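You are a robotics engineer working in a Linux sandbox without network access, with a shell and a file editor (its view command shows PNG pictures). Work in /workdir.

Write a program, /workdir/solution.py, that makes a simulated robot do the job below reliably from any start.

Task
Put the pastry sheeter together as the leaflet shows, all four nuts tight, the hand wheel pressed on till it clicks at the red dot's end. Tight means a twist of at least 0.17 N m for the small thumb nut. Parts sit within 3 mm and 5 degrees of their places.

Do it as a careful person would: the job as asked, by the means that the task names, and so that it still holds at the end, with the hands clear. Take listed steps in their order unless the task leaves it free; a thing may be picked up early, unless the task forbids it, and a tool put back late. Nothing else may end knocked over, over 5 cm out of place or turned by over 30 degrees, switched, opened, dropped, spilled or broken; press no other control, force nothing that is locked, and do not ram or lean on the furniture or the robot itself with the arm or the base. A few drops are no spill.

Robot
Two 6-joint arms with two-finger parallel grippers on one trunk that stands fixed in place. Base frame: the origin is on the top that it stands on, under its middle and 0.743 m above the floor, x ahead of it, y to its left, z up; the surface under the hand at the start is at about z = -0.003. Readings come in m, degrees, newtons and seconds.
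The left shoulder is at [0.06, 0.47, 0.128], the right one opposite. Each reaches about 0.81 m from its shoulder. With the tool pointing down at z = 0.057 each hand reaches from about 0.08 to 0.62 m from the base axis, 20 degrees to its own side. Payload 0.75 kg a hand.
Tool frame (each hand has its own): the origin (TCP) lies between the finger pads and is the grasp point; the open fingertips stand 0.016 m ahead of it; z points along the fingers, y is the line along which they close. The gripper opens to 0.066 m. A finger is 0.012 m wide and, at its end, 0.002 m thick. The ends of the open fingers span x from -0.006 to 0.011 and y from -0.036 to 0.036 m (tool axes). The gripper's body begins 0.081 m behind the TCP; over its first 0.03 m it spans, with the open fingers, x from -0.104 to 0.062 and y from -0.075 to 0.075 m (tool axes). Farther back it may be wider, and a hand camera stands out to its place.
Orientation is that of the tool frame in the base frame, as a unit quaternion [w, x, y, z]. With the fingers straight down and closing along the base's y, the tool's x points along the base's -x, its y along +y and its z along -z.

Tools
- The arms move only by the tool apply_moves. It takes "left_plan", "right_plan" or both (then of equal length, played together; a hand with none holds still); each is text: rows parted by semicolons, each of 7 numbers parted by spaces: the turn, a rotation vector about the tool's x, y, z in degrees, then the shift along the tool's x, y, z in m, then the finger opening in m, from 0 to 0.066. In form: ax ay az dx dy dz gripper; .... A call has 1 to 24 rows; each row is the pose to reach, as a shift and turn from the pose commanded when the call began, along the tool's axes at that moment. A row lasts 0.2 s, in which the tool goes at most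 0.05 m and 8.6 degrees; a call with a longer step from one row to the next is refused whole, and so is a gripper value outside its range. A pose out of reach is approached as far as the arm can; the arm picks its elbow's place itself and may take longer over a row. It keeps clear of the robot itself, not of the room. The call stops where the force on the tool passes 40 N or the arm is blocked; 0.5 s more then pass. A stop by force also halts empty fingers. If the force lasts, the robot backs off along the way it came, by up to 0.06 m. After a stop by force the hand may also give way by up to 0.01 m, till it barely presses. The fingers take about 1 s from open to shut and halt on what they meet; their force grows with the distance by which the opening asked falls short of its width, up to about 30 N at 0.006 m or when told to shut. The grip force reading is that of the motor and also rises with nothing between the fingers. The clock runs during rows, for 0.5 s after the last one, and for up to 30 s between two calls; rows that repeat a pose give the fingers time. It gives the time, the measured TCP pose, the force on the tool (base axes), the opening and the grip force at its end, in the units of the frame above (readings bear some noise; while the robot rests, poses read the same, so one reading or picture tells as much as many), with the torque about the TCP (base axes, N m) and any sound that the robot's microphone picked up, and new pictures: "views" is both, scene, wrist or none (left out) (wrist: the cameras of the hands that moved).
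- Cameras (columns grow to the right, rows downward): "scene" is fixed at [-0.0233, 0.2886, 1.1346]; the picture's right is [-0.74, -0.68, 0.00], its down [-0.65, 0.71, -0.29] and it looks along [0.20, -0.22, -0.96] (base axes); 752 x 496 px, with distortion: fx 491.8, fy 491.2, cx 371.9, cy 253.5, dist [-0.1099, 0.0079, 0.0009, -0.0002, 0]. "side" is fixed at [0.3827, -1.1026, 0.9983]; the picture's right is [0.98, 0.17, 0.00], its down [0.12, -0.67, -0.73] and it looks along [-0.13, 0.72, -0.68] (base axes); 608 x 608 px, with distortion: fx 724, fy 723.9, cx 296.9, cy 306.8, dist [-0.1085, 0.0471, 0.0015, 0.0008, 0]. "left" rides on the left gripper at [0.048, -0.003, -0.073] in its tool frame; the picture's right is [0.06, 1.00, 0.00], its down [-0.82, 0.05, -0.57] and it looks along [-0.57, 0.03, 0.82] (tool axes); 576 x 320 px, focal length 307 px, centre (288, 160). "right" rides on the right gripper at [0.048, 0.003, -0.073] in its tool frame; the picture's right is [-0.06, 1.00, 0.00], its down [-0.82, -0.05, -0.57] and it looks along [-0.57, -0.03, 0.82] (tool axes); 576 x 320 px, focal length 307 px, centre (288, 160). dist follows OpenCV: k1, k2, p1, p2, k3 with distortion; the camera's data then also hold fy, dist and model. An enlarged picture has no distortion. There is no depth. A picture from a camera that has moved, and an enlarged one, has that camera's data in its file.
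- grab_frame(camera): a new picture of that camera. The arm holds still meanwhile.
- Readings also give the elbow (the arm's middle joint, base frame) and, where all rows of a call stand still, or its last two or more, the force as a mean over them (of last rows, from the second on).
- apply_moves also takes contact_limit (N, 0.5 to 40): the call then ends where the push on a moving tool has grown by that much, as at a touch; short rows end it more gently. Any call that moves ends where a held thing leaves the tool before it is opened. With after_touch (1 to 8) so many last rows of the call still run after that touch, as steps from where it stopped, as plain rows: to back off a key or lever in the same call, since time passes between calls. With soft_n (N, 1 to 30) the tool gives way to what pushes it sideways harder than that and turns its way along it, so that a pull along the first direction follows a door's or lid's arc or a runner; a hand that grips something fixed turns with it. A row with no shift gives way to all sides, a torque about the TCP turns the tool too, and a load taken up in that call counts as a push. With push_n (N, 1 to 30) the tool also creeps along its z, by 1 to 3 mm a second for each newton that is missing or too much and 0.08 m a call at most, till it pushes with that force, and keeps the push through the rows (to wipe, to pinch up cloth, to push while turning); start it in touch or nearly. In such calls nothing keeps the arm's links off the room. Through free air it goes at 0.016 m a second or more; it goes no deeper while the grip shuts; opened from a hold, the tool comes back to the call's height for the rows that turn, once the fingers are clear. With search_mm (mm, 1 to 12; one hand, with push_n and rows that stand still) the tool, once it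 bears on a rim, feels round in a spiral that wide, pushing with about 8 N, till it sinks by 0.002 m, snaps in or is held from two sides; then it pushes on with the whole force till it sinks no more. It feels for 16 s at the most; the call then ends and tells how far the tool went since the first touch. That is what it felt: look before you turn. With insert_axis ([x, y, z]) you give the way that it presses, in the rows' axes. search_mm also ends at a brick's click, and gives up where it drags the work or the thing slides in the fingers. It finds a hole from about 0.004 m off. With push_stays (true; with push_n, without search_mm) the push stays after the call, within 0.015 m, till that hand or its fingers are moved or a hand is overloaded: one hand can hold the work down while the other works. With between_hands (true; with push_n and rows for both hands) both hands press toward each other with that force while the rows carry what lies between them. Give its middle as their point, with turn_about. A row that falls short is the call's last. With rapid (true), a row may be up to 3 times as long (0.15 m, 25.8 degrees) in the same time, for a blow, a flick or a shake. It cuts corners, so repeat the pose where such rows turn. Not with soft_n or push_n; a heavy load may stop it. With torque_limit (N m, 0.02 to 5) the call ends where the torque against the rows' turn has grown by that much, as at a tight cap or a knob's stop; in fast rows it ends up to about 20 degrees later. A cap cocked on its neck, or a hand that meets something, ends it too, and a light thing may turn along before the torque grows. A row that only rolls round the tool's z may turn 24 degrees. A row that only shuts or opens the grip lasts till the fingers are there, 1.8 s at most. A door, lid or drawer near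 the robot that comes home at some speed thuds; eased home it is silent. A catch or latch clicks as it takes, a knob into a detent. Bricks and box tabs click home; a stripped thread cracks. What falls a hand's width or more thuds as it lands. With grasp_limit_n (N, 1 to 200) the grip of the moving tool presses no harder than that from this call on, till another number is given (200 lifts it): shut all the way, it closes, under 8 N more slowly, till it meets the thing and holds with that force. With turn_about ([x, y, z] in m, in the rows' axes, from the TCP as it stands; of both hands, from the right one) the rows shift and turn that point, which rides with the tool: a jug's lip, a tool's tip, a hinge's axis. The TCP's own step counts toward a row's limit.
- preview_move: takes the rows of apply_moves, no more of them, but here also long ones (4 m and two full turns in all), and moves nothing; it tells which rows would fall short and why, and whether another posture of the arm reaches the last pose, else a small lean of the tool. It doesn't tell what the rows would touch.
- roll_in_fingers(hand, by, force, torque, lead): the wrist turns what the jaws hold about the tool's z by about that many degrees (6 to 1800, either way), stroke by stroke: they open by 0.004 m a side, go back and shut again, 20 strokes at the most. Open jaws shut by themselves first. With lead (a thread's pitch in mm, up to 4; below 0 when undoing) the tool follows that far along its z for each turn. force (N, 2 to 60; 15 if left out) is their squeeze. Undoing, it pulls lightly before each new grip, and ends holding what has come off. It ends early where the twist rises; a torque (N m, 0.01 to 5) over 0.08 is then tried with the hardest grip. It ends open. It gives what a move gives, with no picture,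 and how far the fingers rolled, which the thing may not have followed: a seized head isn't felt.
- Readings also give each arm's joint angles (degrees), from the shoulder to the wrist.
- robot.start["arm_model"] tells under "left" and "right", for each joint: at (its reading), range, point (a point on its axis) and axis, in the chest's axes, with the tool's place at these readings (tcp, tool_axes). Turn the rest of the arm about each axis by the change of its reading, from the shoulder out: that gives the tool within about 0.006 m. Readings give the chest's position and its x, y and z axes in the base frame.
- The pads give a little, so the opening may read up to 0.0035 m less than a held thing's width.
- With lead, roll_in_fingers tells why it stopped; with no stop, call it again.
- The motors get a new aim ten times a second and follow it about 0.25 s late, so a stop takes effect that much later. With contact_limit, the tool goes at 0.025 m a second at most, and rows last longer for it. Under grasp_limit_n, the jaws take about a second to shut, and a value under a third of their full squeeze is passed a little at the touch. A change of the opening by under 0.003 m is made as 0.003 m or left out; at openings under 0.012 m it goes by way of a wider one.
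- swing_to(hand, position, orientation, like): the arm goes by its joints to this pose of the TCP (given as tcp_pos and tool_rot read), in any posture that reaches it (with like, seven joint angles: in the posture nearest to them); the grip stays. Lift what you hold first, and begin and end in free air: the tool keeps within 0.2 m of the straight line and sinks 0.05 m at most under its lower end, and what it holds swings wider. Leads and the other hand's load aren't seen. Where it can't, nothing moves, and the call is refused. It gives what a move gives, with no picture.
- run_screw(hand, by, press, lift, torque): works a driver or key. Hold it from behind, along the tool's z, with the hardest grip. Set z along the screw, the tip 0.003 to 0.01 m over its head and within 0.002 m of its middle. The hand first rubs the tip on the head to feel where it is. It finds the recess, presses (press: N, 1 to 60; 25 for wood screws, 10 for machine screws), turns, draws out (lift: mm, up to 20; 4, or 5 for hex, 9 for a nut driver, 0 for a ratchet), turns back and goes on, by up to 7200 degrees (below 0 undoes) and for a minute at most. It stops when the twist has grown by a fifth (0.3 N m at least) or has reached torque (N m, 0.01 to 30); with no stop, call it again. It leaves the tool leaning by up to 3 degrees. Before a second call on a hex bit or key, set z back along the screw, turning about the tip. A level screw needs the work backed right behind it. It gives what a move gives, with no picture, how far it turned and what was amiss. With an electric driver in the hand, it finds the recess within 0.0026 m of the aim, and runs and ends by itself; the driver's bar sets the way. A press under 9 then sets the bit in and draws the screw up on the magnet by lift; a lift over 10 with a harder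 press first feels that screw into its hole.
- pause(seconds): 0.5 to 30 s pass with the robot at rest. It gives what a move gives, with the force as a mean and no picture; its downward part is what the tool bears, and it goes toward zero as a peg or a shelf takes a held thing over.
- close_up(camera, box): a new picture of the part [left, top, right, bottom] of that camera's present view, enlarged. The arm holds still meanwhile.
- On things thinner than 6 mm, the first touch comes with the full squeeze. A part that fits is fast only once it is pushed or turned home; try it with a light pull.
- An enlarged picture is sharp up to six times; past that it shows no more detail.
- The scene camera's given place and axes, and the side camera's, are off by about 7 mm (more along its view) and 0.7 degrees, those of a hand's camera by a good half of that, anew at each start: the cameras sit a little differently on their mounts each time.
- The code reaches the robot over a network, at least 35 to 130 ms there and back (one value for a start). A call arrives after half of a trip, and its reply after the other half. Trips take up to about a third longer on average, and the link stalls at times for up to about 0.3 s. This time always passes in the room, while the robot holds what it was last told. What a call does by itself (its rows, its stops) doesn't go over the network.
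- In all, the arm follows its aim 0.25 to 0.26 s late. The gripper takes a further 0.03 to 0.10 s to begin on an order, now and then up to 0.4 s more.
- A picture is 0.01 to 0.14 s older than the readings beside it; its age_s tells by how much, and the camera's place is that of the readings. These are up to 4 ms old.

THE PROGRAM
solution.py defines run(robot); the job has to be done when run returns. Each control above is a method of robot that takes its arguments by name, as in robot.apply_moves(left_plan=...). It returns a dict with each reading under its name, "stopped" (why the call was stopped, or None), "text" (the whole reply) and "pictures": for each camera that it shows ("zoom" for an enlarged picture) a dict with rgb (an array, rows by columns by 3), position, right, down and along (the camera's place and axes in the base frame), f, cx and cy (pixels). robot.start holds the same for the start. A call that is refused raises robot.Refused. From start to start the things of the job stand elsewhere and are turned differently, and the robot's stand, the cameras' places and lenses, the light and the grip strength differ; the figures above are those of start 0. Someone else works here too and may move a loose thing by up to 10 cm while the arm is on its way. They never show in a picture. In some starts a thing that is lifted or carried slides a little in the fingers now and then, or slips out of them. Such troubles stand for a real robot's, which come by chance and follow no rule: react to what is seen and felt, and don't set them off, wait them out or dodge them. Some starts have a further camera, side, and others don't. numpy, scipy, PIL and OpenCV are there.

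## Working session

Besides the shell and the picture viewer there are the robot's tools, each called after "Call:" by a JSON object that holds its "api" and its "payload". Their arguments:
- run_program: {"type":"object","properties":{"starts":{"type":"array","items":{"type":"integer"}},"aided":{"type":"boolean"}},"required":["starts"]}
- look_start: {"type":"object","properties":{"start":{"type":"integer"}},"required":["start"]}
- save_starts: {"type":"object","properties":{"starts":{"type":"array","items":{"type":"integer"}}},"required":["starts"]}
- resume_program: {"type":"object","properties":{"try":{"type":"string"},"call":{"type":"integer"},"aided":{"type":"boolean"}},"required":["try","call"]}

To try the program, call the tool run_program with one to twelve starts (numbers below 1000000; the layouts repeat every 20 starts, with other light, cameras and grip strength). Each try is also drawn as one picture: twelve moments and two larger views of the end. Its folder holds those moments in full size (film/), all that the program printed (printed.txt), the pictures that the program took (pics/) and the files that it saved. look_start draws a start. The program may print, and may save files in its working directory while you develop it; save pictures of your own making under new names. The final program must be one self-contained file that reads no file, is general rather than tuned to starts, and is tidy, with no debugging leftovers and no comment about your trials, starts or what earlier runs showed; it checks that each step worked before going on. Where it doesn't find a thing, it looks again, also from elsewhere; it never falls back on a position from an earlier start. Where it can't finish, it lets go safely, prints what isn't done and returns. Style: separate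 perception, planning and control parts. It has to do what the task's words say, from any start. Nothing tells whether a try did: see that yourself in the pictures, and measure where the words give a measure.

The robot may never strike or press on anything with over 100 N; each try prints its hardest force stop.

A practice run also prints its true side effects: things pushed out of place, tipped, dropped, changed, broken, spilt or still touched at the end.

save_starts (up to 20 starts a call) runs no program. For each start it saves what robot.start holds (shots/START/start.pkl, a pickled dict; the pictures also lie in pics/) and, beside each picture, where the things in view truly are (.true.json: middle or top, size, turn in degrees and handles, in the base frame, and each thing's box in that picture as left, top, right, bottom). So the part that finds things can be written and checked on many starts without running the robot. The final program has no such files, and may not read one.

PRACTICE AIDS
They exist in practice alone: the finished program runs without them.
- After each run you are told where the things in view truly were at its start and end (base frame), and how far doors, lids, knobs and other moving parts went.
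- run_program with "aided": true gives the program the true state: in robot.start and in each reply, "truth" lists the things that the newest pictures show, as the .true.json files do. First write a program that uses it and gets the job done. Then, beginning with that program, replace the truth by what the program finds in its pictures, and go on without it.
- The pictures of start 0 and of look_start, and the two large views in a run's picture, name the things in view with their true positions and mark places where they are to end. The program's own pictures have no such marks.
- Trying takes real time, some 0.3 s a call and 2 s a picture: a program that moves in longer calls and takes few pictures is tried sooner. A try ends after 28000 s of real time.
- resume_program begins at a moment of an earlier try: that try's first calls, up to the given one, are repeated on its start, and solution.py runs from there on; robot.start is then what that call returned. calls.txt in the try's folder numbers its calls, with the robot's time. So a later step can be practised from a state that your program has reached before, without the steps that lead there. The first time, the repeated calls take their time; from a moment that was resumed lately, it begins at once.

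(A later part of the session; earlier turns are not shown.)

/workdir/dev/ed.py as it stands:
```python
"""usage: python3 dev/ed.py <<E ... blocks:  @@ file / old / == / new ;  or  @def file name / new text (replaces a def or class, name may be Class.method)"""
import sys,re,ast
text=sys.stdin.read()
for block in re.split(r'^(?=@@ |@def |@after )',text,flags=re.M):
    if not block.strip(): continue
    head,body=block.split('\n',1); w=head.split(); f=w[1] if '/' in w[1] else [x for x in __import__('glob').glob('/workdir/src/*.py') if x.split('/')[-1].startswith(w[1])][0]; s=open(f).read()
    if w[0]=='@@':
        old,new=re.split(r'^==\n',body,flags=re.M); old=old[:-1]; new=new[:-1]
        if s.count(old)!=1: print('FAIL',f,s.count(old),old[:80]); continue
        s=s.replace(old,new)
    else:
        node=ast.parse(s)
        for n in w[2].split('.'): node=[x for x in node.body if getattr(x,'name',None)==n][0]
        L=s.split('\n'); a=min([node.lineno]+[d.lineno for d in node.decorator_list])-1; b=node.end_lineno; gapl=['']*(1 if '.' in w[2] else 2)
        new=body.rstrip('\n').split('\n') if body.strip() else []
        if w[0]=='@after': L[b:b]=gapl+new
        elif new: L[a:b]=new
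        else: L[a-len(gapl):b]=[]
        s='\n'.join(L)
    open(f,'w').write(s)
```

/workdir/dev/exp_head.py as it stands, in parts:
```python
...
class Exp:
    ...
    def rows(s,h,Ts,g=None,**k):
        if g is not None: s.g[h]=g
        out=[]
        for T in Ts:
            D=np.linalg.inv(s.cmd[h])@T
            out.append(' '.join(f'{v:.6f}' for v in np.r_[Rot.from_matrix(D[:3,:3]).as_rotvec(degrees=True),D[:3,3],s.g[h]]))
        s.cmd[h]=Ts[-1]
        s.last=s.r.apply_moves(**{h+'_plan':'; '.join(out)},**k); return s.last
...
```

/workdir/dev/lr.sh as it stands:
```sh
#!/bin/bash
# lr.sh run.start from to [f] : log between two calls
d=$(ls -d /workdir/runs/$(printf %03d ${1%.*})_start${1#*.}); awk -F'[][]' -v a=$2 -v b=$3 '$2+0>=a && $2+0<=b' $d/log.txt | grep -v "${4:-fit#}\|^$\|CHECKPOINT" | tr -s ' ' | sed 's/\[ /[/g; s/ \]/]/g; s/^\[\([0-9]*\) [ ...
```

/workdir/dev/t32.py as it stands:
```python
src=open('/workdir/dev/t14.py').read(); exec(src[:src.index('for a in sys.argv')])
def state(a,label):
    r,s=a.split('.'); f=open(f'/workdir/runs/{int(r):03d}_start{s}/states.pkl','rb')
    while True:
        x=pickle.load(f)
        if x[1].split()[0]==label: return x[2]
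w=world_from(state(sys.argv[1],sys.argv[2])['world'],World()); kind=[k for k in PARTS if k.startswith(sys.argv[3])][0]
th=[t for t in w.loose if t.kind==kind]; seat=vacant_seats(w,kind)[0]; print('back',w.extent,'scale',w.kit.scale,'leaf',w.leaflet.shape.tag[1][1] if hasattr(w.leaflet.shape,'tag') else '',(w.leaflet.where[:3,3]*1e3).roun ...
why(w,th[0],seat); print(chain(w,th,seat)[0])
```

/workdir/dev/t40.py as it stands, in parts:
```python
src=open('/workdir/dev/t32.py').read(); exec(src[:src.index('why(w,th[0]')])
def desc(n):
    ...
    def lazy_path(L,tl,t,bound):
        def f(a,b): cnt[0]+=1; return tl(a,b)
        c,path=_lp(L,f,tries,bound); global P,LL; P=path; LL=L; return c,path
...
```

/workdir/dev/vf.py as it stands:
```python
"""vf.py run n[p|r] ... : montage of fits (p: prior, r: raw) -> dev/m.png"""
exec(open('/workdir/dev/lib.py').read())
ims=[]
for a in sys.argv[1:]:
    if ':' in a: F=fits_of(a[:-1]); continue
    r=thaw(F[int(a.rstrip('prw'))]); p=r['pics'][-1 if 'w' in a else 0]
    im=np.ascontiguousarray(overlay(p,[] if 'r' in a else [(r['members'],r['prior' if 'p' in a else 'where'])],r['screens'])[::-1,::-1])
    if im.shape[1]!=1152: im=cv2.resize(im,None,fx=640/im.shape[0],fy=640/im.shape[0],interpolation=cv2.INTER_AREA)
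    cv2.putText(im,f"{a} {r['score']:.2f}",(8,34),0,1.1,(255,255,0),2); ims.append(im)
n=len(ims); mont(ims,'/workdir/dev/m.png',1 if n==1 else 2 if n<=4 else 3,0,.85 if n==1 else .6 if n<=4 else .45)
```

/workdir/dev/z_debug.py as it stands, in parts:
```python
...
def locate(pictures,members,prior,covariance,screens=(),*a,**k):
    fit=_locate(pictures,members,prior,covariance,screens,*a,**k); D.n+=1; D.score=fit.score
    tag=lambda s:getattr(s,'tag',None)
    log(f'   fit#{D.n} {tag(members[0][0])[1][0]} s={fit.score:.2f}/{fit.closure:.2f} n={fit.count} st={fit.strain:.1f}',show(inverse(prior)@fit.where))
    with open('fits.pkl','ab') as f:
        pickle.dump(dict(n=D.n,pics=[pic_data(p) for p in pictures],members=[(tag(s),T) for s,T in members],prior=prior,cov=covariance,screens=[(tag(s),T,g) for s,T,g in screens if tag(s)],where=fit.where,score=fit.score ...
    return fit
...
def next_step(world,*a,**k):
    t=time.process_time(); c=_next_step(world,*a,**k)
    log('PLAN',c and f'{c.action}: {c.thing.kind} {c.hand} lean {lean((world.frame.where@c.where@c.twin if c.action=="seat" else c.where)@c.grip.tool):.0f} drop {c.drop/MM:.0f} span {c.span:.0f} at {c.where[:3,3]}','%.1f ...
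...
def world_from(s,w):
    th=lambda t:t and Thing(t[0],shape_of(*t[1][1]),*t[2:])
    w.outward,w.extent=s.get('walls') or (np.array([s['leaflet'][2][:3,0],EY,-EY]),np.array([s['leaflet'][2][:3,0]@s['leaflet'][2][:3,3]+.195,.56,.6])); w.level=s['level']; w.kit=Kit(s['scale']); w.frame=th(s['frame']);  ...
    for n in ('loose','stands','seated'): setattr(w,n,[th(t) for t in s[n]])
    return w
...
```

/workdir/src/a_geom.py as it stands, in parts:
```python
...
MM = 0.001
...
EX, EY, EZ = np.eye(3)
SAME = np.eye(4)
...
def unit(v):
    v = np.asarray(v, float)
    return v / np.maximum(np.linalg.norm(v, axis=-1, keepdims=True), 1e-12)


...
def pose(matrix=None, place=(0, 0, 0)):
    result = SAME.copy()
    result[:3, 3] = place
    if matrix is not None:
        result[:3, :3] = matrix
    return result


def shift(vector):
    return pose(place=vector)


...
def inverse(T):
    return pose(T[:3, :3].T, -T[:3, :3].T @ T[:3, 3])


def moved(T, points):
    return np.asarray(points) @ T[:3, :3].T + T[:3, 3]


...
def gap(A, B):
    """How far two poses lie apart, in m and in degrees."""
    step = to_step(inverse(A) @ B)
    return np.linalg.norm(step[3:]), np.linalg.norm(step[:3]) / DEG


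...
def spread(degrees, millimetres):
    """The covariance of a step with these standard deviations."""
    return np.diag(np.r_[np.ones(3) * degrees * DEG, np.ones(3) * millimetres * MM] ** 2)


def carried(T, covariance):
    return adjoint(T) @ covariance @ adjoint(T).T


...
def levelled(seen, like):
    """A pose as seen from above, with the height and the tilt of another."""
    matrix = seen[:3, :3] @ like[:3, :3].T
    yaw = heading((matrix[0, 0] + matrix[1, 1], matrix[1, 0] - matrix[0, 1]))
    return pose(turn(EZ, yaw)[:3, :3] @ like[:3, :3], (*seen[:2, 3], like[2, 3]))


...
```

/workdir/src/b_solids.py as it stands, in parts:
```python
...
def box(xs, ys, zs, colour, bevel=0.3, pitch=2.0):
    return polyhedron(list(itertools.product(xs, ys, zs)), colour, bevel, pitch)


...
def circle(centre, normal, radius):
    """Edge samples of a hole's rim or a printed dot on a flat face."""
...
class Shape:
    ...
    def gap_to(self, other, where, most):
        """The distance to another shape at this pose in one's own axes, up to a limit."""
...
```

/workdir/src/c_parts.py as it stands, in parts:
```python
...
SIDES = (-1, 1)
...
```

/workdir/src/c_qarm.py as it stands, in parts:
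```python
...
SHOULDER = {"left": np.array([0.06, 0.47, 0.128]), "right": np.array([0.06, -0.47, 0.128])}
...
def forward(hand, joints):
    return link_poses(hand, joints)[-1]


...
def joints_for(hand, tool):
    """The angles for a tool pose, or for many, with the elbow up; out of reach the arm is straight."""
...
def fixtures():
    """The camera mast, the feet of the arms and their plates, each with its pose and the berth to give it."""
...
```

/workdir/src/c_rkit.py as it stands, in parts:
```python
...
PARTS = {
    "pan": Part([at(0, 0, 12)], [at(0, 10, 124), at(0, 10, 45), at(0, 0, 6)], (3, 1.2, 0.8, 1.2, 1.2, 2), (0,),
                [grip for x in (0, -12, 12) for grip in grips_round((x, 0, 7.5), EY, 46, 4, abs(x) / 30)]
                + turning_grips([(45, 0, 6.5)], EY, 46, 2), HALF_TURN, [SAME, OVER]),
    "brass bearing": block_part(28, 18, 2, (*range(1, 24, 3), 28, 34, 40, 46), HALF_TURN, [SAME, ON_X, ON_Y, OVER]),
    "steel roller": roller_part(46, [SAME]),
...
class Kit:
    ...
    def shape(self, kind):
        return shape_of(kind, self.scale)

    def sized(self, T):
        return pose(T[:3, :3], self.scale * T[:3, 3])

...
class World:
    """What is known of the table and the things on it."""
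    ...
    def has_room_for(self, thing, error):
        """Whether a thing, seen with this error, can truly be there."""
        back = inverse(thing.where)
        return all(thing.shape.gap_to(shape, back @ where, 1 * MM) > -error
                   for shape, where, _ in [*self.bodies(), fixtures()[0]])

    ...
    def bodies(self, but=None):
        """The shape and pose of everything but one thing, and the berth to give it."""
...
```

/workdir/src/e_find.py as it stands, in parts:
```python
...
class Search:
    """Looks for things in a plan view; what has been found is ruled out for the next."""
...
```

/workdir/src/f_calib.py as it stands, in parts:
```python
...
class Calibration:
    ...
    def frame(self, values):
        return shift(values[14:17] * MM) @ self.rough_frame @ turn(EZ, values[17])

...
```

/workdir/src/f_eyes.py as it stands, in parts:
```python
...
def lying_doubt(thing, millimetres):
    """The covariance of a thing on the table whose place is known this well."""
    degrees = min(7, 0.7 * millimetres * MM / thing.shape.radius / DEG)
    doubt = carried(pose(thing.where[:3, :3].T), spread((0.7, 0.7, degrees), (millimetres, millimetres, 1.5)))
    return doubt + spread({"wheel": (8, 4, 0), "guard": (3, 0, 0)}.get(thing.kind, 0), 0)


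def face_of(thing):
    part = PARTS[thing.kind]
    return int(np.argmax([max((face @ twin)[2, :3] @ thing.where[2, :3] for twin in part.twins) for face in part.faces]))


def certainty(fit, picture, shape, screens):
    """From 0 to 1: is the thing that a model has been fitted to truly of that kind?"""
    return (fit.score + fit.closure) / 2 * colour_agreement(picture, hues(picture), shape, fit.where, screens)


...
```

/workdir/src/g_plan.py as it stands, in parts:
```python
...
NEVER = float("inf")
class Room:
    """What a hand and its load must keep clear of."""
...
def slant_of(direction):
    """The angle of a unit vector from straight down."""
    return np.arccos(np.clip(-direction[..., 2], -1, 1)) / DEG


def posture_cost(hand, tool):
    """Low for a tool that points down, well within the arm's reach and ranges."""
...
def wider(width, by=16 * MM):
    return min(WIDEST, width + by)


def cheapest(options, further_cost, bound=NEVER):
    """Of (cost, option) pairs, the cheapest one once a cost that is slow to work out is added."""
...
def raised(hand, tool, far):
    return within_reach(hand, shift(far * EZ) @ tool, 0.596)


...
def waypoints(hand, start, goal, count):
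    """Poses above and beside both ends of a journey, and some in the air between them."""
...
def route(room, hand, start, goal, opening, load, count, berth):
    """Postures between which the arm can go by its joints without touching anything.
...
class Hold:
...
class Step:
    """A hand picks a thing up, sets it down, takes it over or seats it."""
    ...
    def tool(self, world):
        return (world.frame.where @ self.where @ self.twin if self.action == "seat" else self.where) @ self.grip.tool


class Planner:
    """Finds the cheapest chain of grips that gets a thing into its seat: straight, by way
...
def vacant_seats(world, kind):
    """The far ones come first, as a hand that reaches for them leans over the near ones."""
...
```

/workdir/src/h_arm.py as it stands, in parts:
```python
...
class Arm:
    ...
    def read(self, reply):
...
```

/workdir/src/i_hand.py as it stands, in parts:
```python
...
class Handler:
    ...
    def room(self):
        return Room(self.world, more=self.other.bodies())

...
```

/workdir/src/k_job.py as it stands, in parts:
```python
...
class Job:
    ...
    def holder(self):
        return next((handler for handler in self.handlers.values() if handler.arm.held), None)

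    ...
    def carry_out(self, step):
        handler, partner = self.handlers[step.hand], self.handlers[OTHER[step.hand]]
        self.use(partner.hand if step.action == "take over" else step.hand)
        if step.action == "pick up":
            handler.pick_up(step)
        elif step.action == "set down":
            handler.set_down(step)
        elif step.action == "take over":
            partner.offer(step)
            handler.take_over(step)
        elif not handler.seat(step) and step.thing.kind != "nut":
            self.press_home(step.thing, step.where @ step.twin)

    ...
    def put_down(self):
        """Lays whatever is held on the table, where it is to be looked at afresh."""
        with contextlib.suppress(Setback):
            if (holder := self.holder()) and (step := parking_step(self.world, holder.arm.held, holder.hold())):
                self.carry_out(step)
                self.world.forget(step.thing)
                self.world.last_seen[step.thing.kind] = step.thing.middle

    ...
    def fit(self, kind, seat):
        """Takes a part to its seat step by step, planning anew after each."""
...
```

```bash
cd /workdir; python3 dev/ed.py <<'E'
@@ c_parts
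(0, 12), "green", 3, 4)]
==
(0, 12), "plate", 3, 4)]
@@ c_parts
    return [box((-60, 60), (-28, 28), (40.6, 50.1), "wood", 1.5, 3)] + legs, []
==
    return ([box((-60, 60), (-28, 28), (40.6, 50.1), "wood", 1.5, 3)] + legs,
            [circle((s * 45, 0, 0), -EZ, 4.5) for s in SIDES])
@@ e_
    "green": ((-0.25
==
    "plate": ((-0.25
@@ e_
def silhouette(picture, shape, where, colour=None):
==
def silhouette(picture, shape, where, colours=None):
@@ e_
        if colour in (None, own) and
==
        if own in (colours or shape.colours) and
@@ e_
where, shape.colours[0]), None) > 0
==
where, shape.colours[:1]), None) > 0
@def e_ Search.rule_out
    def rule_out(self, shape, where):
        """The frame's plate is spared, as a part may have fallen onto it."""
        self.taken |= silhouette(self.view, shape, where, set(shape.colours) - {"plate"}) > 0
@@ c_rkit
    fast: bool = False  # whether it has been screwed tight or has clicked home
==
    fast: bool = False  # whether it has been screwed tight or has clicked home
    propped: bool = False   # whether it has fallen onto something, and so need not lie level
@def c_rkit World.has_room_for
    def has_room_for(self, thing, error):
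        """Whether a thing, seen with this error, can truly be there."""
        return self.room_round(thing) > -error and moved(thing.where, thing.shape.points)[:, 2].min() > self.level - error

    def room_round(self, thing):
        back = inverse(thing.where)
        return min(thing.shape.gap_to(shape, back @ where, 10 * MM) for shape, where, _ in [*self.bodies(), fixtures()[0]])
@@ f_eyes
    doubt = carried(pose(thing.where[:3, :3].T), spread((0.7, 0.7, degrees), (millimetres, millimetres, 1.5)))
==
    if thing.propped:
        tilt = 1.5 * millimetres
        return carried(inverse(thing.where) @ shift(thing.middle), spread((tilt, tilt, degrees), millimetres))
    doubt = carried(pose(thing.where[:3, :3].T), spread((0.7, 0.7, degrees), (millimetres, millimetres, 1.5)))
@after f_eyes lying_doubt
def propped_up(picture, thing, screens):
    """The same thing as it would be if it rested on what is next to it."""
    sight = picture.camera[:3, 3] - thing.middle
    other = replace(thing, where=shift(7 * MM * sight / sight[2]) @ thing.where, doubt=3.0, propped=True)
    other.where = locate([picture], [(thing.shape, SAME)], other.where, lying_doubt(other, 6), screens, count=6).where
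    return other
@@ f_eyes
                merits = {option: 0.04 * (face_of(option) == 0) for option in options}
==
                options += [propped_up(close, option, screens) for option in options
                            if self.world.room_round(option) < 4 * MM]
                merits = {option: 0.04 * (face_of(option) == 0) for option in options}
@@ f_eyes
                option.where, option.doubt = levelled(fit.where, option.where), 2.0
                sure = certainty(fit, wide, option.shape, screens) * self.world.has_room_for(option, 5 * MM)
==
                option.where, option.doubt = fit.where if option.propped else levelled(fit.where, option.where), 2.0
                fit.score -= 0.1 * option.propped
                sure = certainty(fit, wide, option.shape, screens) * self.world.has_room_for(option, 5 * MM)
@@ f_eyes
            is_plain = face_of(best) == 0 and min(certainties[best]) > 0.45 and all(
==
            is_plain = face_of(best) == 0 and not best.propped and min(certainties[best]) > 0.45 and all(
@@ i_
        step.thing.where = levelled(arm.tool @ arm.hold, spot)
==
        step.thing.where, step.thing.propped = levelled(arm.tool @ arm.hold, spot), False
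@@ g_
        self.level, self.outward, self.extent, self.bodies = world.level, world.outward, world.extent, []
==
        self.level, self.outward, self.extent, self.bodies = world.level, world.outward, world.extent, []
        self.site = world.frame.middle
@after g_ waypoints
def bypasses(hand, start, goal):
    """Low poses beside the straight way, toward the shoulder."""
    for share, inward, up in itertools.product((0.3, 0.5, 0.7), (0, 0.08, 0.16), (0.03, 0.08)):
        place = (1 - share) * start[:3, 3] + share * goal[:3, 3]
        axes = forward(hand, (1 - share) * joints_for(hand, start) + share * joints_for(hand, goal))[:3, :3]
        yield pose(axes, place + inward * unit((SHOULDER[hand] - place) * (1, 1, 0)) + up * EZ)


def exposure(room, hand, postures):
    """How far the hand swings over the assembly, onto which a load might fall, between any two postures."""
    places = np.array([room.site] + [forward(hand, joints)[:3, 3] for joints in postures])
    site, *places = (places - SHOULDER[hand]) @ (1, 1j, 0)
    starts, ends = np.array(places)[:, None], np.array(places)
    nearness = [np.clip((0.22 - np.abs(starts * (ends / starts) ** share - site)) / 0.08, 0, 1)
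                for share in np.linspace(0.06, 0.94, 8)]
    return np.mean(nearness, 0) * np.abs(ends - starts)
@@ g_
    nodes = [joints_for(hand, T) for T in waypoints(hand, start, goal, count) if posture_cost(hand, T) < NEVER]
==
    poses = [*waypoints(hand, start, goal, count), *(bypasses(hand, start, goal) if load else ())]
    nodes = [joints_for(hand, T) for T in poses if posture_cost(hand, T) < NEVER]
@@ g_
    path = lazy_path(lengths, toll, 10 * count)[1]
==
    if load:
        lengths += 400 * exposure(room, hand, nodes)
    path = lazy_path(lengths, toll, 10 * count)[1]
@@ g_
        return cheapest([(cost + grip.cost + self.REGRIP, Step(action, self.thing, hand, grip, T, wider(grip.width, by)))
==
        extra = grip.cost + self.REGRIP + self.detour(where) * (action == "set down")
        return cheapest([(cost + extra, Step(action, self.thing, hand, grip, T, wider(grip.width, by)))
@after g_ Planner.wariness
    def detour(self, spot):
        """The cost of carrying the thing farther than straight to its seat."""
        first, last = self.thing.where, self.way[0]
        return 2.5 * (gap(first, spot)[0] + gap(spot, last)[0] - gap(first, last)[0])
@@ g_
                lengths[rest, rows[hand]] = lengths[rows[hand], rest] = costs
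==
                lengths[rest, rows[hand]], lengths[rows[hand], rest] = costs, costs + self.detour(nodes[rest])
@@ i_
        self.rebound = None     # where to go back to after pressing
==
        self.rebound = None     # where to go back to after pressing
        self.failures = 0       # with the present hold
@@ i_
        self.frame, self.rebound = self.world.frame.where, None
==
        self.frame, self.rebound, self.failures = self.world.frame.where, None, 0
@@ k_
        if isinstance(setback, Askew):
            self.put_down()
==
        if holder := self.holder():
            holder.failures += 1
            if holder.failures > 3 or isinstance(setback, Askew):
                self.put_down()
@@ dev/z_debug.py
t.doubt,t.proof,t.fast)
==
t.doubt,t.proof,t.fast,t.propped)
@@ dev/z_debug.py
(f'face {face_of(r[0])} 
==
(f'face {face_of(r[0])}{"P"*r[0].propped} 
E
grep -n "Room(" src/*.py | cut -c1-110 | head -30; grep -n '"green"' src/*.py | grep -v c_parts; sed -n '/^def gap/,/^$/p' src/a_geom.py
cat > dev/t42.py <<'E'
src=open('/workdir/dev/t32.py').read(); exec(src[:src.index('w=world_from')])
for a in sys.argv[1:]:
    run,label,kind=a.split(':'); w=world_from(state(run,label)['world'],World()); kind=[k for k in PARTS if k.startswith(kind)][0]
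    seat=vacant_seats(w,kind)[0]; starts=[(t,t.where) for t in w.loose if t.kind==kind]; print(a,'frame',(w.frame.middle*1e3).round()); last=None
    for _ in range(8):
        t0=time.time(); c=next_step(w,starts,seat); T=c.tool(w); t1=time.time()
        if c.action=='seat': T=w.frame.where@seat@w.kit.sized(PARTS[kind].way[0])@c.twin@c.grip.tool
        s=''
        if c.action in ('seat','set down'):
            for eff in ((30,.012),(120,.006),(200,.001)):
                r=route(Room(w,but=c.thing),c.hand,last,raised(c.hand,T,.025*(c.action!='seat')),c.grip.width,(c.thing.shape,inverse(c.grip.tool)),*eff)
                if r is not None: break
            s=f'{eff[0]} via {[(forward(c.hand,j)[:3,3]*1e3).round() for j in r[:-1]]} {time.time()-t1:.1f}s'.replace('array','')
        print('  ',c.action,c.hand,(T[:3,3]*1e3).round(),round(slant_of(T[:3,2])),f'{t1-t0:.1f}s',s); last=raised(c.hand,T,.03)
        if c.action=='seat': break
        c.thing.where=c.where; starts=[(c.thing,c.where if c.action=='set down' else Hold(c.hand,c.grip))]
E
python3 dev/t42.py 55.57:9:boa 55.57:10:boa 55.72:9:boa 55.72:10:boa 55.74:10:boa 55.58:10:boa 55.58:14:nut 55.56:1:bra 55.56:2:bra
```

```text
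src/g_plan.py:254:        self.part, self.room = PARTS[thing.kind], Room(world, but=thing, caution=caution)
src/i_hand.py:18:        return Room(self.world, more=self.other.bodies())
src/i_hand.py:32:        arm, room = self.arm, Room(self.world)
src/i_hand.py:88:        room = Room(self.world, more=giver.bodies(berth=5 * MM) + [(thing.shape, thing.where,
src/i_hand.py:131:        tool = lookout(Room(world, margin=0.01), self.other, picture, arm.held.shape, scenes
src/i_hand.py:134:        self.other.travel(Room(world, more=arm.bodies()), tool)
src/k_job.py:22:            arm.travel(room or Room(self.world, more=self.arms[OTHER[arm.hand]].bodies()), par
src/k_job.py:35:        room = Room(world, margin=0.025)
src/k_job.py:62:        room = Room(self.world, margin=0.005)
src/k_job.py:218:        room, place = Room(self.world), moved(self.world.frame.where, point)
def gap(A, B):
    """How far two poses lie apart, in m and in degrees."""
    step = to_step(inverse(A) @ B)
    return np.linalg.norm(step[3:]), np.linalg.norm(step[:3]) / DEG

55.57:9:boa frame [391.  49.  60.]
   pick up left [576. 341.  53.] 15 0.4s 
   seat left [465.  65. 108.] 19 0.1s 30 via [([521., 203., 126.]), ([490., 108., 138.])] 0.6s
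55.57:10:boa frame [391.  49.  60.]
   pick up left [642. 181.  45.] 25 1.2s 
   set down left [493. 206.  45.] 25 1.1s 30 via [([618., 190., 130.])] 0.2s
   pick up left [492. 204.  53.] 0 0.2s 
   seat left [316.  32. 107.] 12 0.1s 30 via [([375.,  73., 322.]), ([316.,  32., 137.])] 0.6s
55.72:9:boa frame [374.  30.  58.]
   pick up left [656. 269.  52.] 23 1.9s 
   seat left [446.  32. 103.] 25 0.9s 30 via [([603., 288., 262.])] 0.2s
55.72:10:boa frame [374.  30.  58.]
   pick up left [572. 147.  51.] 10 1.1s 
   set down left [467. 159.  51.] 10 1.1s 30 via [] 0.1s
   pick up left [466. 158.  53.] 0 0.2s 
   seat left [302.  28. 103.] 12 0.1s 30 via [([471., 171., 354.]), ([302.,  28., 173.])] 1.0s
55.74:10:boa frame [374.  26.  54.]
   pick up left [652. 193.  40.] 25 1.1s 
   set down left [493. 167.  40.] 25 1.0s 30 via [([533., 223., 149.])] 0.3s
   pick up left [495. 169.  48.] 0 0.2s 
   seat left [385. 100. 101.] 12 0.1s 30 via [([440., 135., 120.])] 0.1s
55.58:10:boa frame [353.  84.  59.]
   pick up left [544. 224.  53.] 8 0.2s 
   seat left [277.  84. 107.] 14 0.1s 30 via [([519., 255., 321.]), ([277.,  84., 177.])] 1.2s
55.58:14:nut frame [353.  83.  59.]
   pick up right [ 327. -337.   16.] 22 2.9s 
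   seat right [379.  -2. 163.] 23 0.1s 30 via [([381.,  -8., 177.])] 0.1s
55.56:1:bra frame [329.   6.  58.]
   pick up right [ 216. -282.   16.] 0 1.1s 
   seat right [330. -78. 150.] 0 0.1s 30 via [([ 305., -121.,  180.])] 0.1s
55.56:2:bra frame [329.   6.  58.]
   pick up right [ 138. -203.   16.] 0 1.1s 
   set down right [154. -80.  16.] 0 1.1s 30 via [] 0.1s
   pick up left [160. -76.  16.] 8 0.4s 
   seat left [333.  89. 150.] 8 0.1s 30 via [([247.,   7., 178.])] 0.2s
```

```bash
cd /workdir; python3 dev/ed.py <<'E'
@def g_ exposure
def exposure(room, hand, postures):
    """Between any two postures, how far a load swings over the assembly, plus how high it gets."""
    places = np.array([room.site] + [forward(hand, joints)[:3, 3] for joints in postures])
    site, *ends = (places - SHOULDER[hand]) @ (1, 1j, 0)
    starts = np.array(ends)[:, None]
    nearness = [np.clip((0.22 - np.abs(starts * (ends / starts) ** share - site)) / 0.08, 0, 1)
                for share in np.linspace(0.06, 0.94, 8)]
    return np.mean(nearness, 0) * np.abs(ends - starts) + np.maximum(0, places[1:, 2] - places[1:, 2:])
@@ g_
(0, 0.08, 0.16), (0.03, 0.08)):
==
(0, 0.08, 0.16), (0.03, 0.08, 0.14)):
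E
python3 dev/t42.py 55.57:10:boa 55.72:9:boa 55.72:10:boa 55.58:10:boa 55.68:10:boa 55.69:survey:pan 55.71:3:ste 55.71:11:gua | grep -v "pick up"
```

```text
55.57:10:boa frame [391.  49.  60.]
   set down left [493. 206.  45.] 25 1.1s 30 via [([618., 190., 130.])] 0.2s
   seat left [316.  32. 107.] 12 0.1s 30 via [([492., 204., 203.]), ([298.,  28., 196.])] 1.3s
55.72:9:boa frame [374.  30.  58.]
   seat left [446.  32. 103.] 25 1.0s 30 via [([551., 150., 173.]), ([449.,  38., 133.])] 0.3s
55.72:10:boa frame [374.  30.  58.]
   set down left [467. 159.  51.] 10 1.1s 30 via [] 0.1s
   seat left [302.  28. 103.] 12 0.1s 30 via [([417., 119., 229.]), ([302.,  28., 173.])] 1.2s
55.58:10:boa frame [353.  84.  59.]
   seat left [277.  84. 107.] 14 0.1s 120 via [([304., 378., 191.]), ([218., 220., 161.])] 2.6s
55.68:10:boa frame [369. -33.  63.]
   take over right [172.  76. 164.] 45 1.3s 
   seat right [ 353. -111.  111.] 12 0.1s 30 via [([ 171., -161.,  130.])] 0.2s
55.69:survey:pan frame [352. -11.  60.]
   seat left [350.  -0. 159.] 15 0.1s 30 via [([449., 342., 142.])] 0.3s
55.71:3:ste frame [334. -24.  55.]
   seat left [330. -24. 131.] 15 0.0s 30 via [([305.,  20., 161.]), ([326., -23., 145.])] 0.7s
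55.71:11:gua frame [334. -24.  55.]
   seat left [335.   4. 152.] 8 0.1s 30 via [([217.,  58., 169.])] 0.3s
```

```bash
cd /workdir; dev/lr.sh 55.73 755 815 | cut -c1-140 | head -20; echo; dev/lr.sh 55.68 235 300 | cut -c1-200 | head -14; echo;  dev/lr.sh 55.69 125 240 | cut -c1-150 | head -24; echo; dev/lr.sh 55.71 1375 1480 | cut -c1-130 | head -50
```

```text
757 z=24 err [-.2 .1 -.3 .7 .5 -.9] F [1 1 1] slip [-.3 -0 -2.4] T[-.4 .1 .2 .4]
760 z=20 err [-.1 -0 -.1 .1 -.4 -.2] F [-3 -2 -2] slip [-.3 .1 -2.5] T[.1 .3 -.3 .1]
764 SEATED board [-.1 0 -.1 .4 .3 -.1] s=.78 ok=1 T[.9 .9 -0 0]
765 PLAN pick up: guard left lean 30 drop 0 span 0 at [.17 -.01 0] 1.6s
778 PICKED guard w=3.1/4.3 off [-.8 2.1 -.5 -.1 -0 -.2]
778 PLAN take over: guard right lean 68 drop 0 span 0 at [.17 -.12 .14] .9s
782 SETBACK there is no free way for the arm
783 PLAN take over: guard right lean 68 drop 0 span 0 at [.17 -.12 .14] 1.1s
786 SETBACK there is no free way for the arm
787 PLAN take over: guard right lean 66 drop 0 span 0 at [.17 -.02 .2] .8s
807 PICKED guard w=3.1/4.3 off [.1 -2.5 -.2 .6 0 -.1]
807 PLAN seat: guard right lean 23 drop 1 span 0 at [0 -.03 .08] .1s
815 WATCH from [138 140 252]

236 z=105 err [0 .1 .3 -.4 -.3 -3] F [2 1 1] slip [-.1 .5 -.4] T[.3 -1.1 .2 -.3]
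239 z=87 err [-.1 -.2 -.1 .5 -.4 -0] F [1 1 0] slip [-.2 .5 -.5] T[.4 -.8 .2 .1]
242 z=75 err [-.2 -.2 0 -.4 -.6 .3] F [0 0 0] slip [-.2 .5 -.5] T[.4 -.8 .4 -0]
246 SEATED brass bearing [-.1 .3 .1 .1 .1 -0] s=.19 ok=1 T[-.3 -.4 -.2 0]
247 PLAN pick up: brass bearing right lean 30 drop 0 span 0 at [.18 -.52 -0] 1.7s
259 > apply_moves stopped in row 5 (right hand): the held thing left the tool; the commanded pose is now the measured one
259 SETBACK the brass bearing has slipped out of the fingers
267 IDENT brass bearing [204 -512] face 0 [204 -512] T[-1.3 1.1 .7 -.1]
267 PLAN pick up: brass bearing right lean 7 drop 0 span 0 at [.2 -.51 -0] .4s
274 > apply_moves right hand out of reach, approached as far as the arm can: row 4 (row 4: the arm would meet the robot's body; short by .006 m and .0 degrees) [5 -38 0 1
276 > apply_moves right hand out of reach, approached as far as the arm can: row 1 (row 1: the arm would meet the robot's body; short by .008 m and .0 degrees) [5 -38 0 1
278 > apply_moves right hand out of reach, approached as far as the arm can: row 1 (row 1: the arm would meet the robot's body; short by .009 m and 1.0 degrees) [5 -38 0 
280 > apply_moves right hand out of reach, approached as far as the arm can: row 1 (row 1: the arm would meet the robot's body; short by .009 m and 1.0 degrees) [5 -38 0 
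282 > apply_moves right hand out of reach, approached as far as the arm can: row 1 (row 1: the arm would meet the robot's body; short by .009 m and 1.0 degrees) [5 -38 0 

126 IDENT brass bearing [258 -274] face 0 [261 -275] T[-.7 .6 .2 -.4]
129 IDENT black bearing [135 -96] face 0 [137 -97] T[-.4 .3 .8 -.2]
132 IDENT black bearing [260 -159] face 0 [263 -160] T[-1.3 .1 .8 -0]
135 IDENT bar [351 -183] face 0 [353 -182] T[-1.2 .8 .6 .3]
138 IDENT bar [147 -224] face 0 [150 -225] T[-.6 0 .6 0]
139 PLAN pick up: pan left lean 15 drop 0 span 0 at [.38 .4 -.01] .5s
145 SETBACK the pan is not where it was
155 IDENT pan [368 485] face 1 [364 498] T[-5.8 -4.6 -0 .6]
155 PLAN pick up: pan left lean 30 drop 0 span 0 at [.36 .5 0] 1.9s
176 SETBACK the hand does not get to the pan
178 PLAN pick up: pan left lean 30 drop 0 span 0 at [.36 .5 0] 2.2s
191 PICKED pan w=49.0/49.9 off [-.5 -1 0 -1.4 .2 3.2]
191 PLAN take over: pan right lean 68 drop 0 span 0 at [.17 .01 .2] 2.6s
213 PICKED pan w=49.0/49.9 off [-.5 .9 .4 7.1 -.1 6.6]
213 PLAN set down: pan right lean 16 drop 0 span 0 at [.08 .11 -.01] 1.7s
225 PLAN pick up: pan right lean 15 drop 0 span 0 at [.08 .11 -.01] .4s
239 PICKED pan w=49.3/49.9 off [.1 .4 .2 1.7 -.1 .4]
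239 PLAN seat: pan right lean 15 drop 0 span 0 at [0 0 .01] .1s

1376 z=43 err [-.1 -.3 .1 1.8 .5 -.6] F [-2 -5 -1] slip [-2.3 1 -1.6] 
1386 > apply_moves stopped in row 2 (right hand): the arm was blocked; the commanded pose is now the measured one [38 12 0 114 52 
1388 PRESSED right 0N clicks 0 F [-0 1 2]
1393 z=43 err [.4 -.2 .1 1.4 .8 -1.6] F [-1 -4 0] slip [-3.5 1 -1.7] 
1396 z=43 err [.2 -.2 0 1.3 -.5 -1.3] F [-1 4 -1] slip [-3.4 1 -1.7] 
1405 > apply_moves stopped in row 3 (right hand): the arm was blocked; the commanded pose is now the measured one [38 12 0 114 52 
1407 PRESSED right 1N clicks 0 F [-1 1 2]
1412 z=43 err [.3 .1 .2 1.7 .6 -2] F [0 4 1] slip [-3.5 1.5 -2.2] 
1415 z=43 err [.4 -.1 .3 1.6 .4 -1.7] F [0 1 -2] slip [-3.5 1.6 -2.3] 
1418 z=43 err [.1 -.1 -.4 1.6 .4 -1.9] F [1 5 0] slip [-3.5 1.7 -2.4] 
1428 > apply_moves stopped in row 3 (right hand): the arm was blocked; the commanded pose is now the measured one [38 12 0 114 52 
1430 PRESSED right 1N clicks 0 F [-0 1 3]
1433 SETBACK the wheel does not go into its place
1440 PLAN seat: wheel right lean 18 drop 3 span 0 at [.11 0 .04] .2s
1447 WATCH from [61 -206 172]
1452 z=70 err [.2 .2 -.1 -.7 -.3 0] F [-1 -3 0] slip [-4.2 2.5 -3.4] 
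1455 z=51 err [.3 .1 -.1 -.2 .6 .4] F [0 0 1] slip [-4.3 2.5 -3.4] 
1458 z=43 err [-0 .2 -.2 .3 .2 -.1] F [0 1 1] slip [-4.3 2.6 -3.4] 
1462 PRESSED right -0N clicks 0 F [0 2 -1]
1467 z=43 err [-.1 -.2 .2 1.3 .3 -.4] F [-3 -4 1] slip [-4 2.8 -3.6] 
1477 > apply_moves stopped in row 2 (right hand): the arm was blocked; the commanded pose is now the measured one [46 7 0 107 34 6
1479 PRESSED right 1N clicks 0 F [-1 1 4]
```

```bash
cd /workdir; dev/lr.sh 55.71 1480 1600 | cut -c1-130 | head -20; for s in 56 58 59 68 69 73 74; do echo "-- $s: $(grep -A400 'PLAN seat: wheel' runs/055_start$s/log.txt | grep 'PRESSED\|snap\|blocked' | sed 's/.*\(PRESSED\|snap\|blocked\).*/\1/' | tr '\n' ' ')"; done; dev/lr.sh 55.69 140 192 xxx| cut -c1-110 | head -32; python3 dev/vf.py 55.69: $(grep -o "fit#[0-9]* pan" runs/055_start69/log.txt | sed 's/fit#//; s/ pan//' | sed -n '1p;4p;5p;6p;7p;8p;9p;14p;18p' | tr '\n' ' ')
```

```text
1484 z=43 err [.3 -.2 -0 1.3 .1 -1] F [-2 -2 0] slip [-4.4 2.5 -3.6] 
1494 > apply_moves stopped in row 2 (right hand): the arm was blocked; the commanded pose is now the measured one [46 7 0 107 34 6
1496 PRESSED right 1N clicks 0 F [-1 0 4]
1501 z=43 err [.4 -0 -0 1.2 .8 -1.3] F [0 3 1] slip [-4.4 2.7 -3.7] 
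1504 z=43 err [.3 -.3 .2 1.6 .3 -1] F [0 2 -1] slip [-4.3 2.7 -3.6] 
1514 > apply_moves heard: snap | stopped in row 3 (right hand): the arm was blocked; the commanded pose is now the measured one [4
1516 PRESSED right 1N clicks 1 F [-1 1 3]
1520 SEATED wheel [0 0 0 0 0 0] s=.59 ok=1 
1525 END []
-- 56: PRESSED PRESSED snap PRESSED 
-- 58: PRESSED PRESSED PRESSED snap PRESSED 
-- 59: PRESSED snap PRESSED 
-- 68: PRESSED snap PRESSED 
-- 69: PRESSED blocked PRESSED 
-- 73: PRESSED PRESSED snap PRESSED 
-- 74: PRESSED blocked PRESSED 
143 fit#109 pan s=.31/.25 n=169 st=7.7 [-.1 -1.03 -.14 6.81 -17.78 6.02]
145 fit#110 pan s=.26/.11 n=177 st=7.5 [.78 -.88 -.26 6.36 -18.78 4.57]
145 SETBACK the pan is not where it was
152 fit#111 pan s=.34/.33 n=238 st=.7 [-.31 -.04 .05 .54 .02 .84]
152 fit#112 pan s=.58/.42 n=114 st=3.1 [.09 -.01 .03 7.1 .15 -4.3]
152 fit#113 pan s=.53/.46 n=114 st=3.2 [.08 .19 -.04 8.24 2.16 -4.29]
155 fit#114 pan s=.35/.10 n=274 st=2.2 [-.81 .16 -.22 -.94 .27 -2.76]
155 fit#115 pan s=.36/.18 n=140 st=3.6 [.16 .58 .04 6.79 -1.45 .81]
155 fit#116 pan s=.57/.41 n=148 st=3.4 [-.47 .27 .1 4.93 -.44 3.17]
155 IDENT pan [368 485] face 1 [364 498] T[-5.8 -4.6 -0 .6]
155 PLAN pick up: pan left lean 30 drop 0 span 0 at [.36 .5 0] 1.9s
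158 fit#117 pan s=.70/.68 n=74 st=2.0 [.11 .48 -.37 -4.84 -1.95 .91]
160 fit#118 pan s=.68/.71 n=74 st=2.0 [.33 .47 -.45 -4.72 -2.05 .81]
162 fit#119 pan s=.69/.73 n=53 st=1.1 [.01 .59 -.57 0 -1.96 .14]
164 fit#120 pan s=.68/.73 n=62 st=2.0 [.12 .48 -.63 -5.07 -1.69 .14]
166 fit#121 pan s=.64/.66 n=46 st=.9 [.02 -.17 -.48 -0 -2.23 -.03]
168 fit#122 pan s=.69/.69 n=58 st=2.9 [.18 -.45 -.4 -5.04 -.6 3.29]
170 fit#123 pan s=.69/.69 n=57 st=3.0 [.18 -.46 -.36 -4.87 -.74 3.59]
172 fit#124 pan s=.67/.66 n=57 st=3.0 [.14 -.41 -.45 -4.87 -.72 3.54]
174 fit#125 pan s=.66/.65 n=53 st=2.3 [.16 -.26 -.46 -6.51 -2 -.31]
176 fit#126 pan s=.62/.70 n=47 st=.7 [.01 .04 -.44 -0 -1.96 -.22]
176 SETBACK the hand does not get to the pan
178 PLAN pick up: pan left lean 30 drop 0 span 0 at [.36 .5 0] 2.2s
182 fit#127 pan s=.75/.79 n=40 st=1.5 [.07 -.22 -.04 1.82 -1.18 1.88]
184 fit#128 pan s=.73/.74 n=40 st=1.3 [-.06 -.11 -.11 1.75 -1.33 1.59]
186 fit#129 pan s=.66/.64 n=44 st=1.0 [.39 -.09 -.02 1.52 -1.29 .87]
188 fit#130 pan s=.63/.66 n=48 st=.9 [.16 -.06 .02 1.72 -1.42 .58]
191 fit#131 pan s=.54/.42 n=38 st=1.9 [.45 .82 -.33 2.81 -.09 3.18]
191 PICKED pan w=49.0/49.9 off [-.5 -1 0 -1.4 .2 3.2]
191 PLAN take over: pan right lean 68 drop 0 span 0 at [.17 .01 .2] 2.6s
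```

View /workdir/dev/m.png

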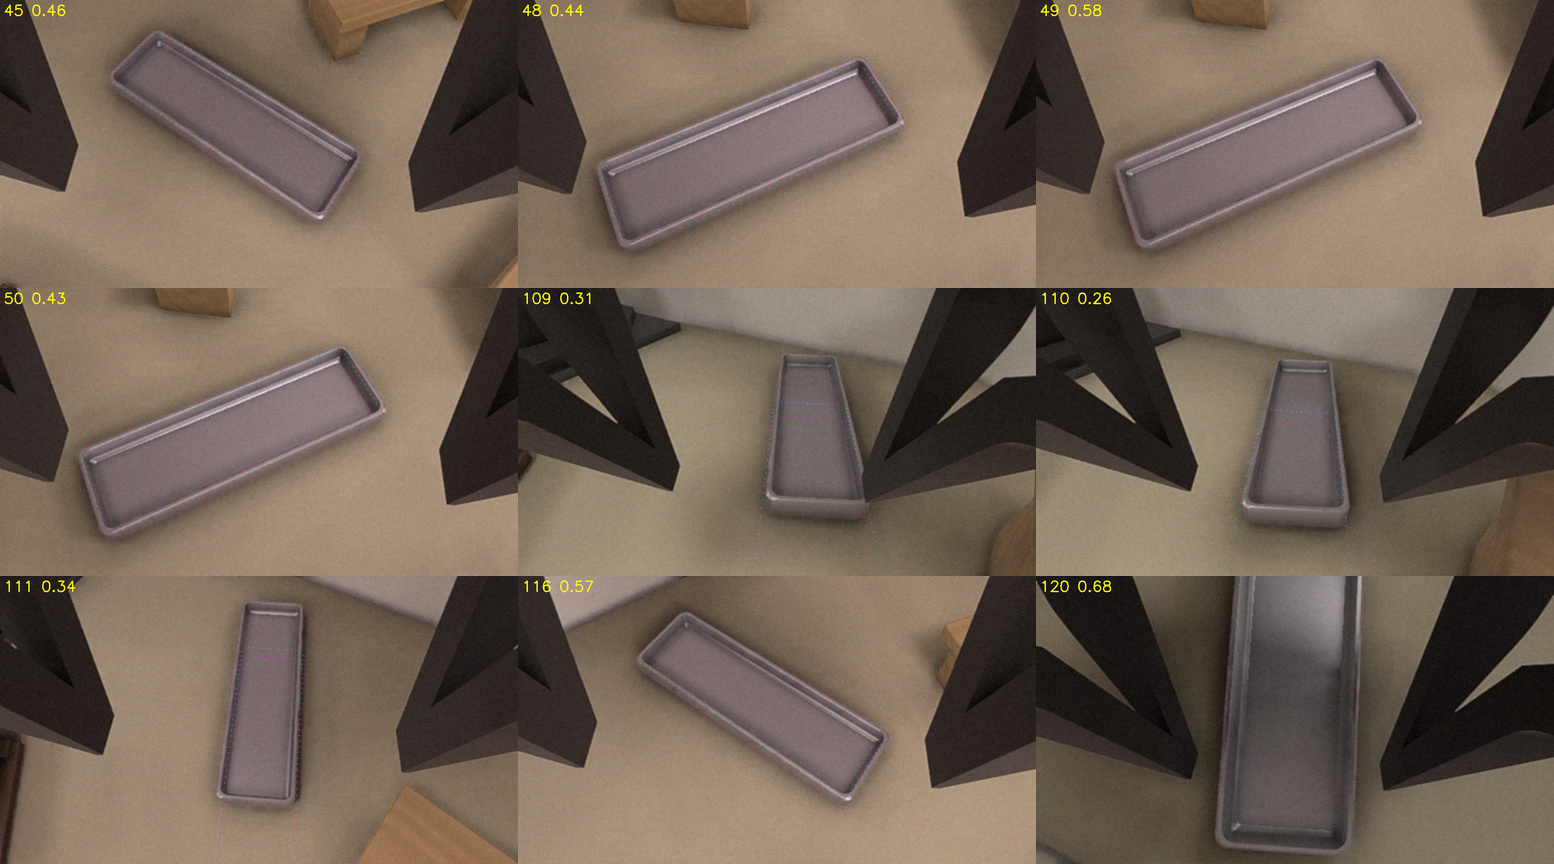

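```bash
cd /workdir; cat dev/ends.py; dev/lr.sh 55.69 239 290 | grep SEATED; python3 dev/vf.py 55.69: $(grep -B3 "SEATED pan" runs/055_start69/log.txt | grep -o "fit#[0-9]*" | tail -1 | sed 's/fit#//')r; cp dev/m.png dev/m2.png; python3 - <<'E'
import cv2
a=cv2.imread('/workdir/dev/m2.png'); cv2.imwrite('/workdir/dev/m2.png',cv2.resize(a,None,fx=.5,fy=.5,interpolation=cv2.INTER_AREA))
E
python3 dev/ends.py 55 56 58 59 68 69 71 73 74
```

```text
"""ends.py run [starts] : montage of end pictures"""
import sys,glob,cv2,numpy as np
sys.path.insert(0,'/workdir/dev'); from mont import mont
ims=[]
for d in sorted(glob.glob(f'/workdir/runs/{int(sys.argv[1]):03d}_start*')):
    s=d.split('start')[1]
    if sys.argv[2:] and s not in sys.argv[2:]: continue
    for f in sorted(glob.glob(d+'/end_*.jpg'))[::-1][:2 if sys.argv[2:] else 1]:
        im=cv2.imread(f)[...,::-1]; k=min(420/im.shape[1],330/im.shape[0]); im=cv2.resize(im,None,fx=k,fy=k,interpolation=cv2.INTER_AREA)
        c=np.zeros((330,420,3),np.uint8); c[:im.shape[0],:im.shape[1]]=im; cv2.putText(c,s,(5,28),0,1,(255,255,0),2); ims.append(c)
mont(ims,'/workdir/dev/m.png',min(4,len(ims)),0,.9)
263 SEATED pan [.6 -0 -0 -0 .2 -.4] s=.41 ok=1 T[0 0 .8 0]
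```

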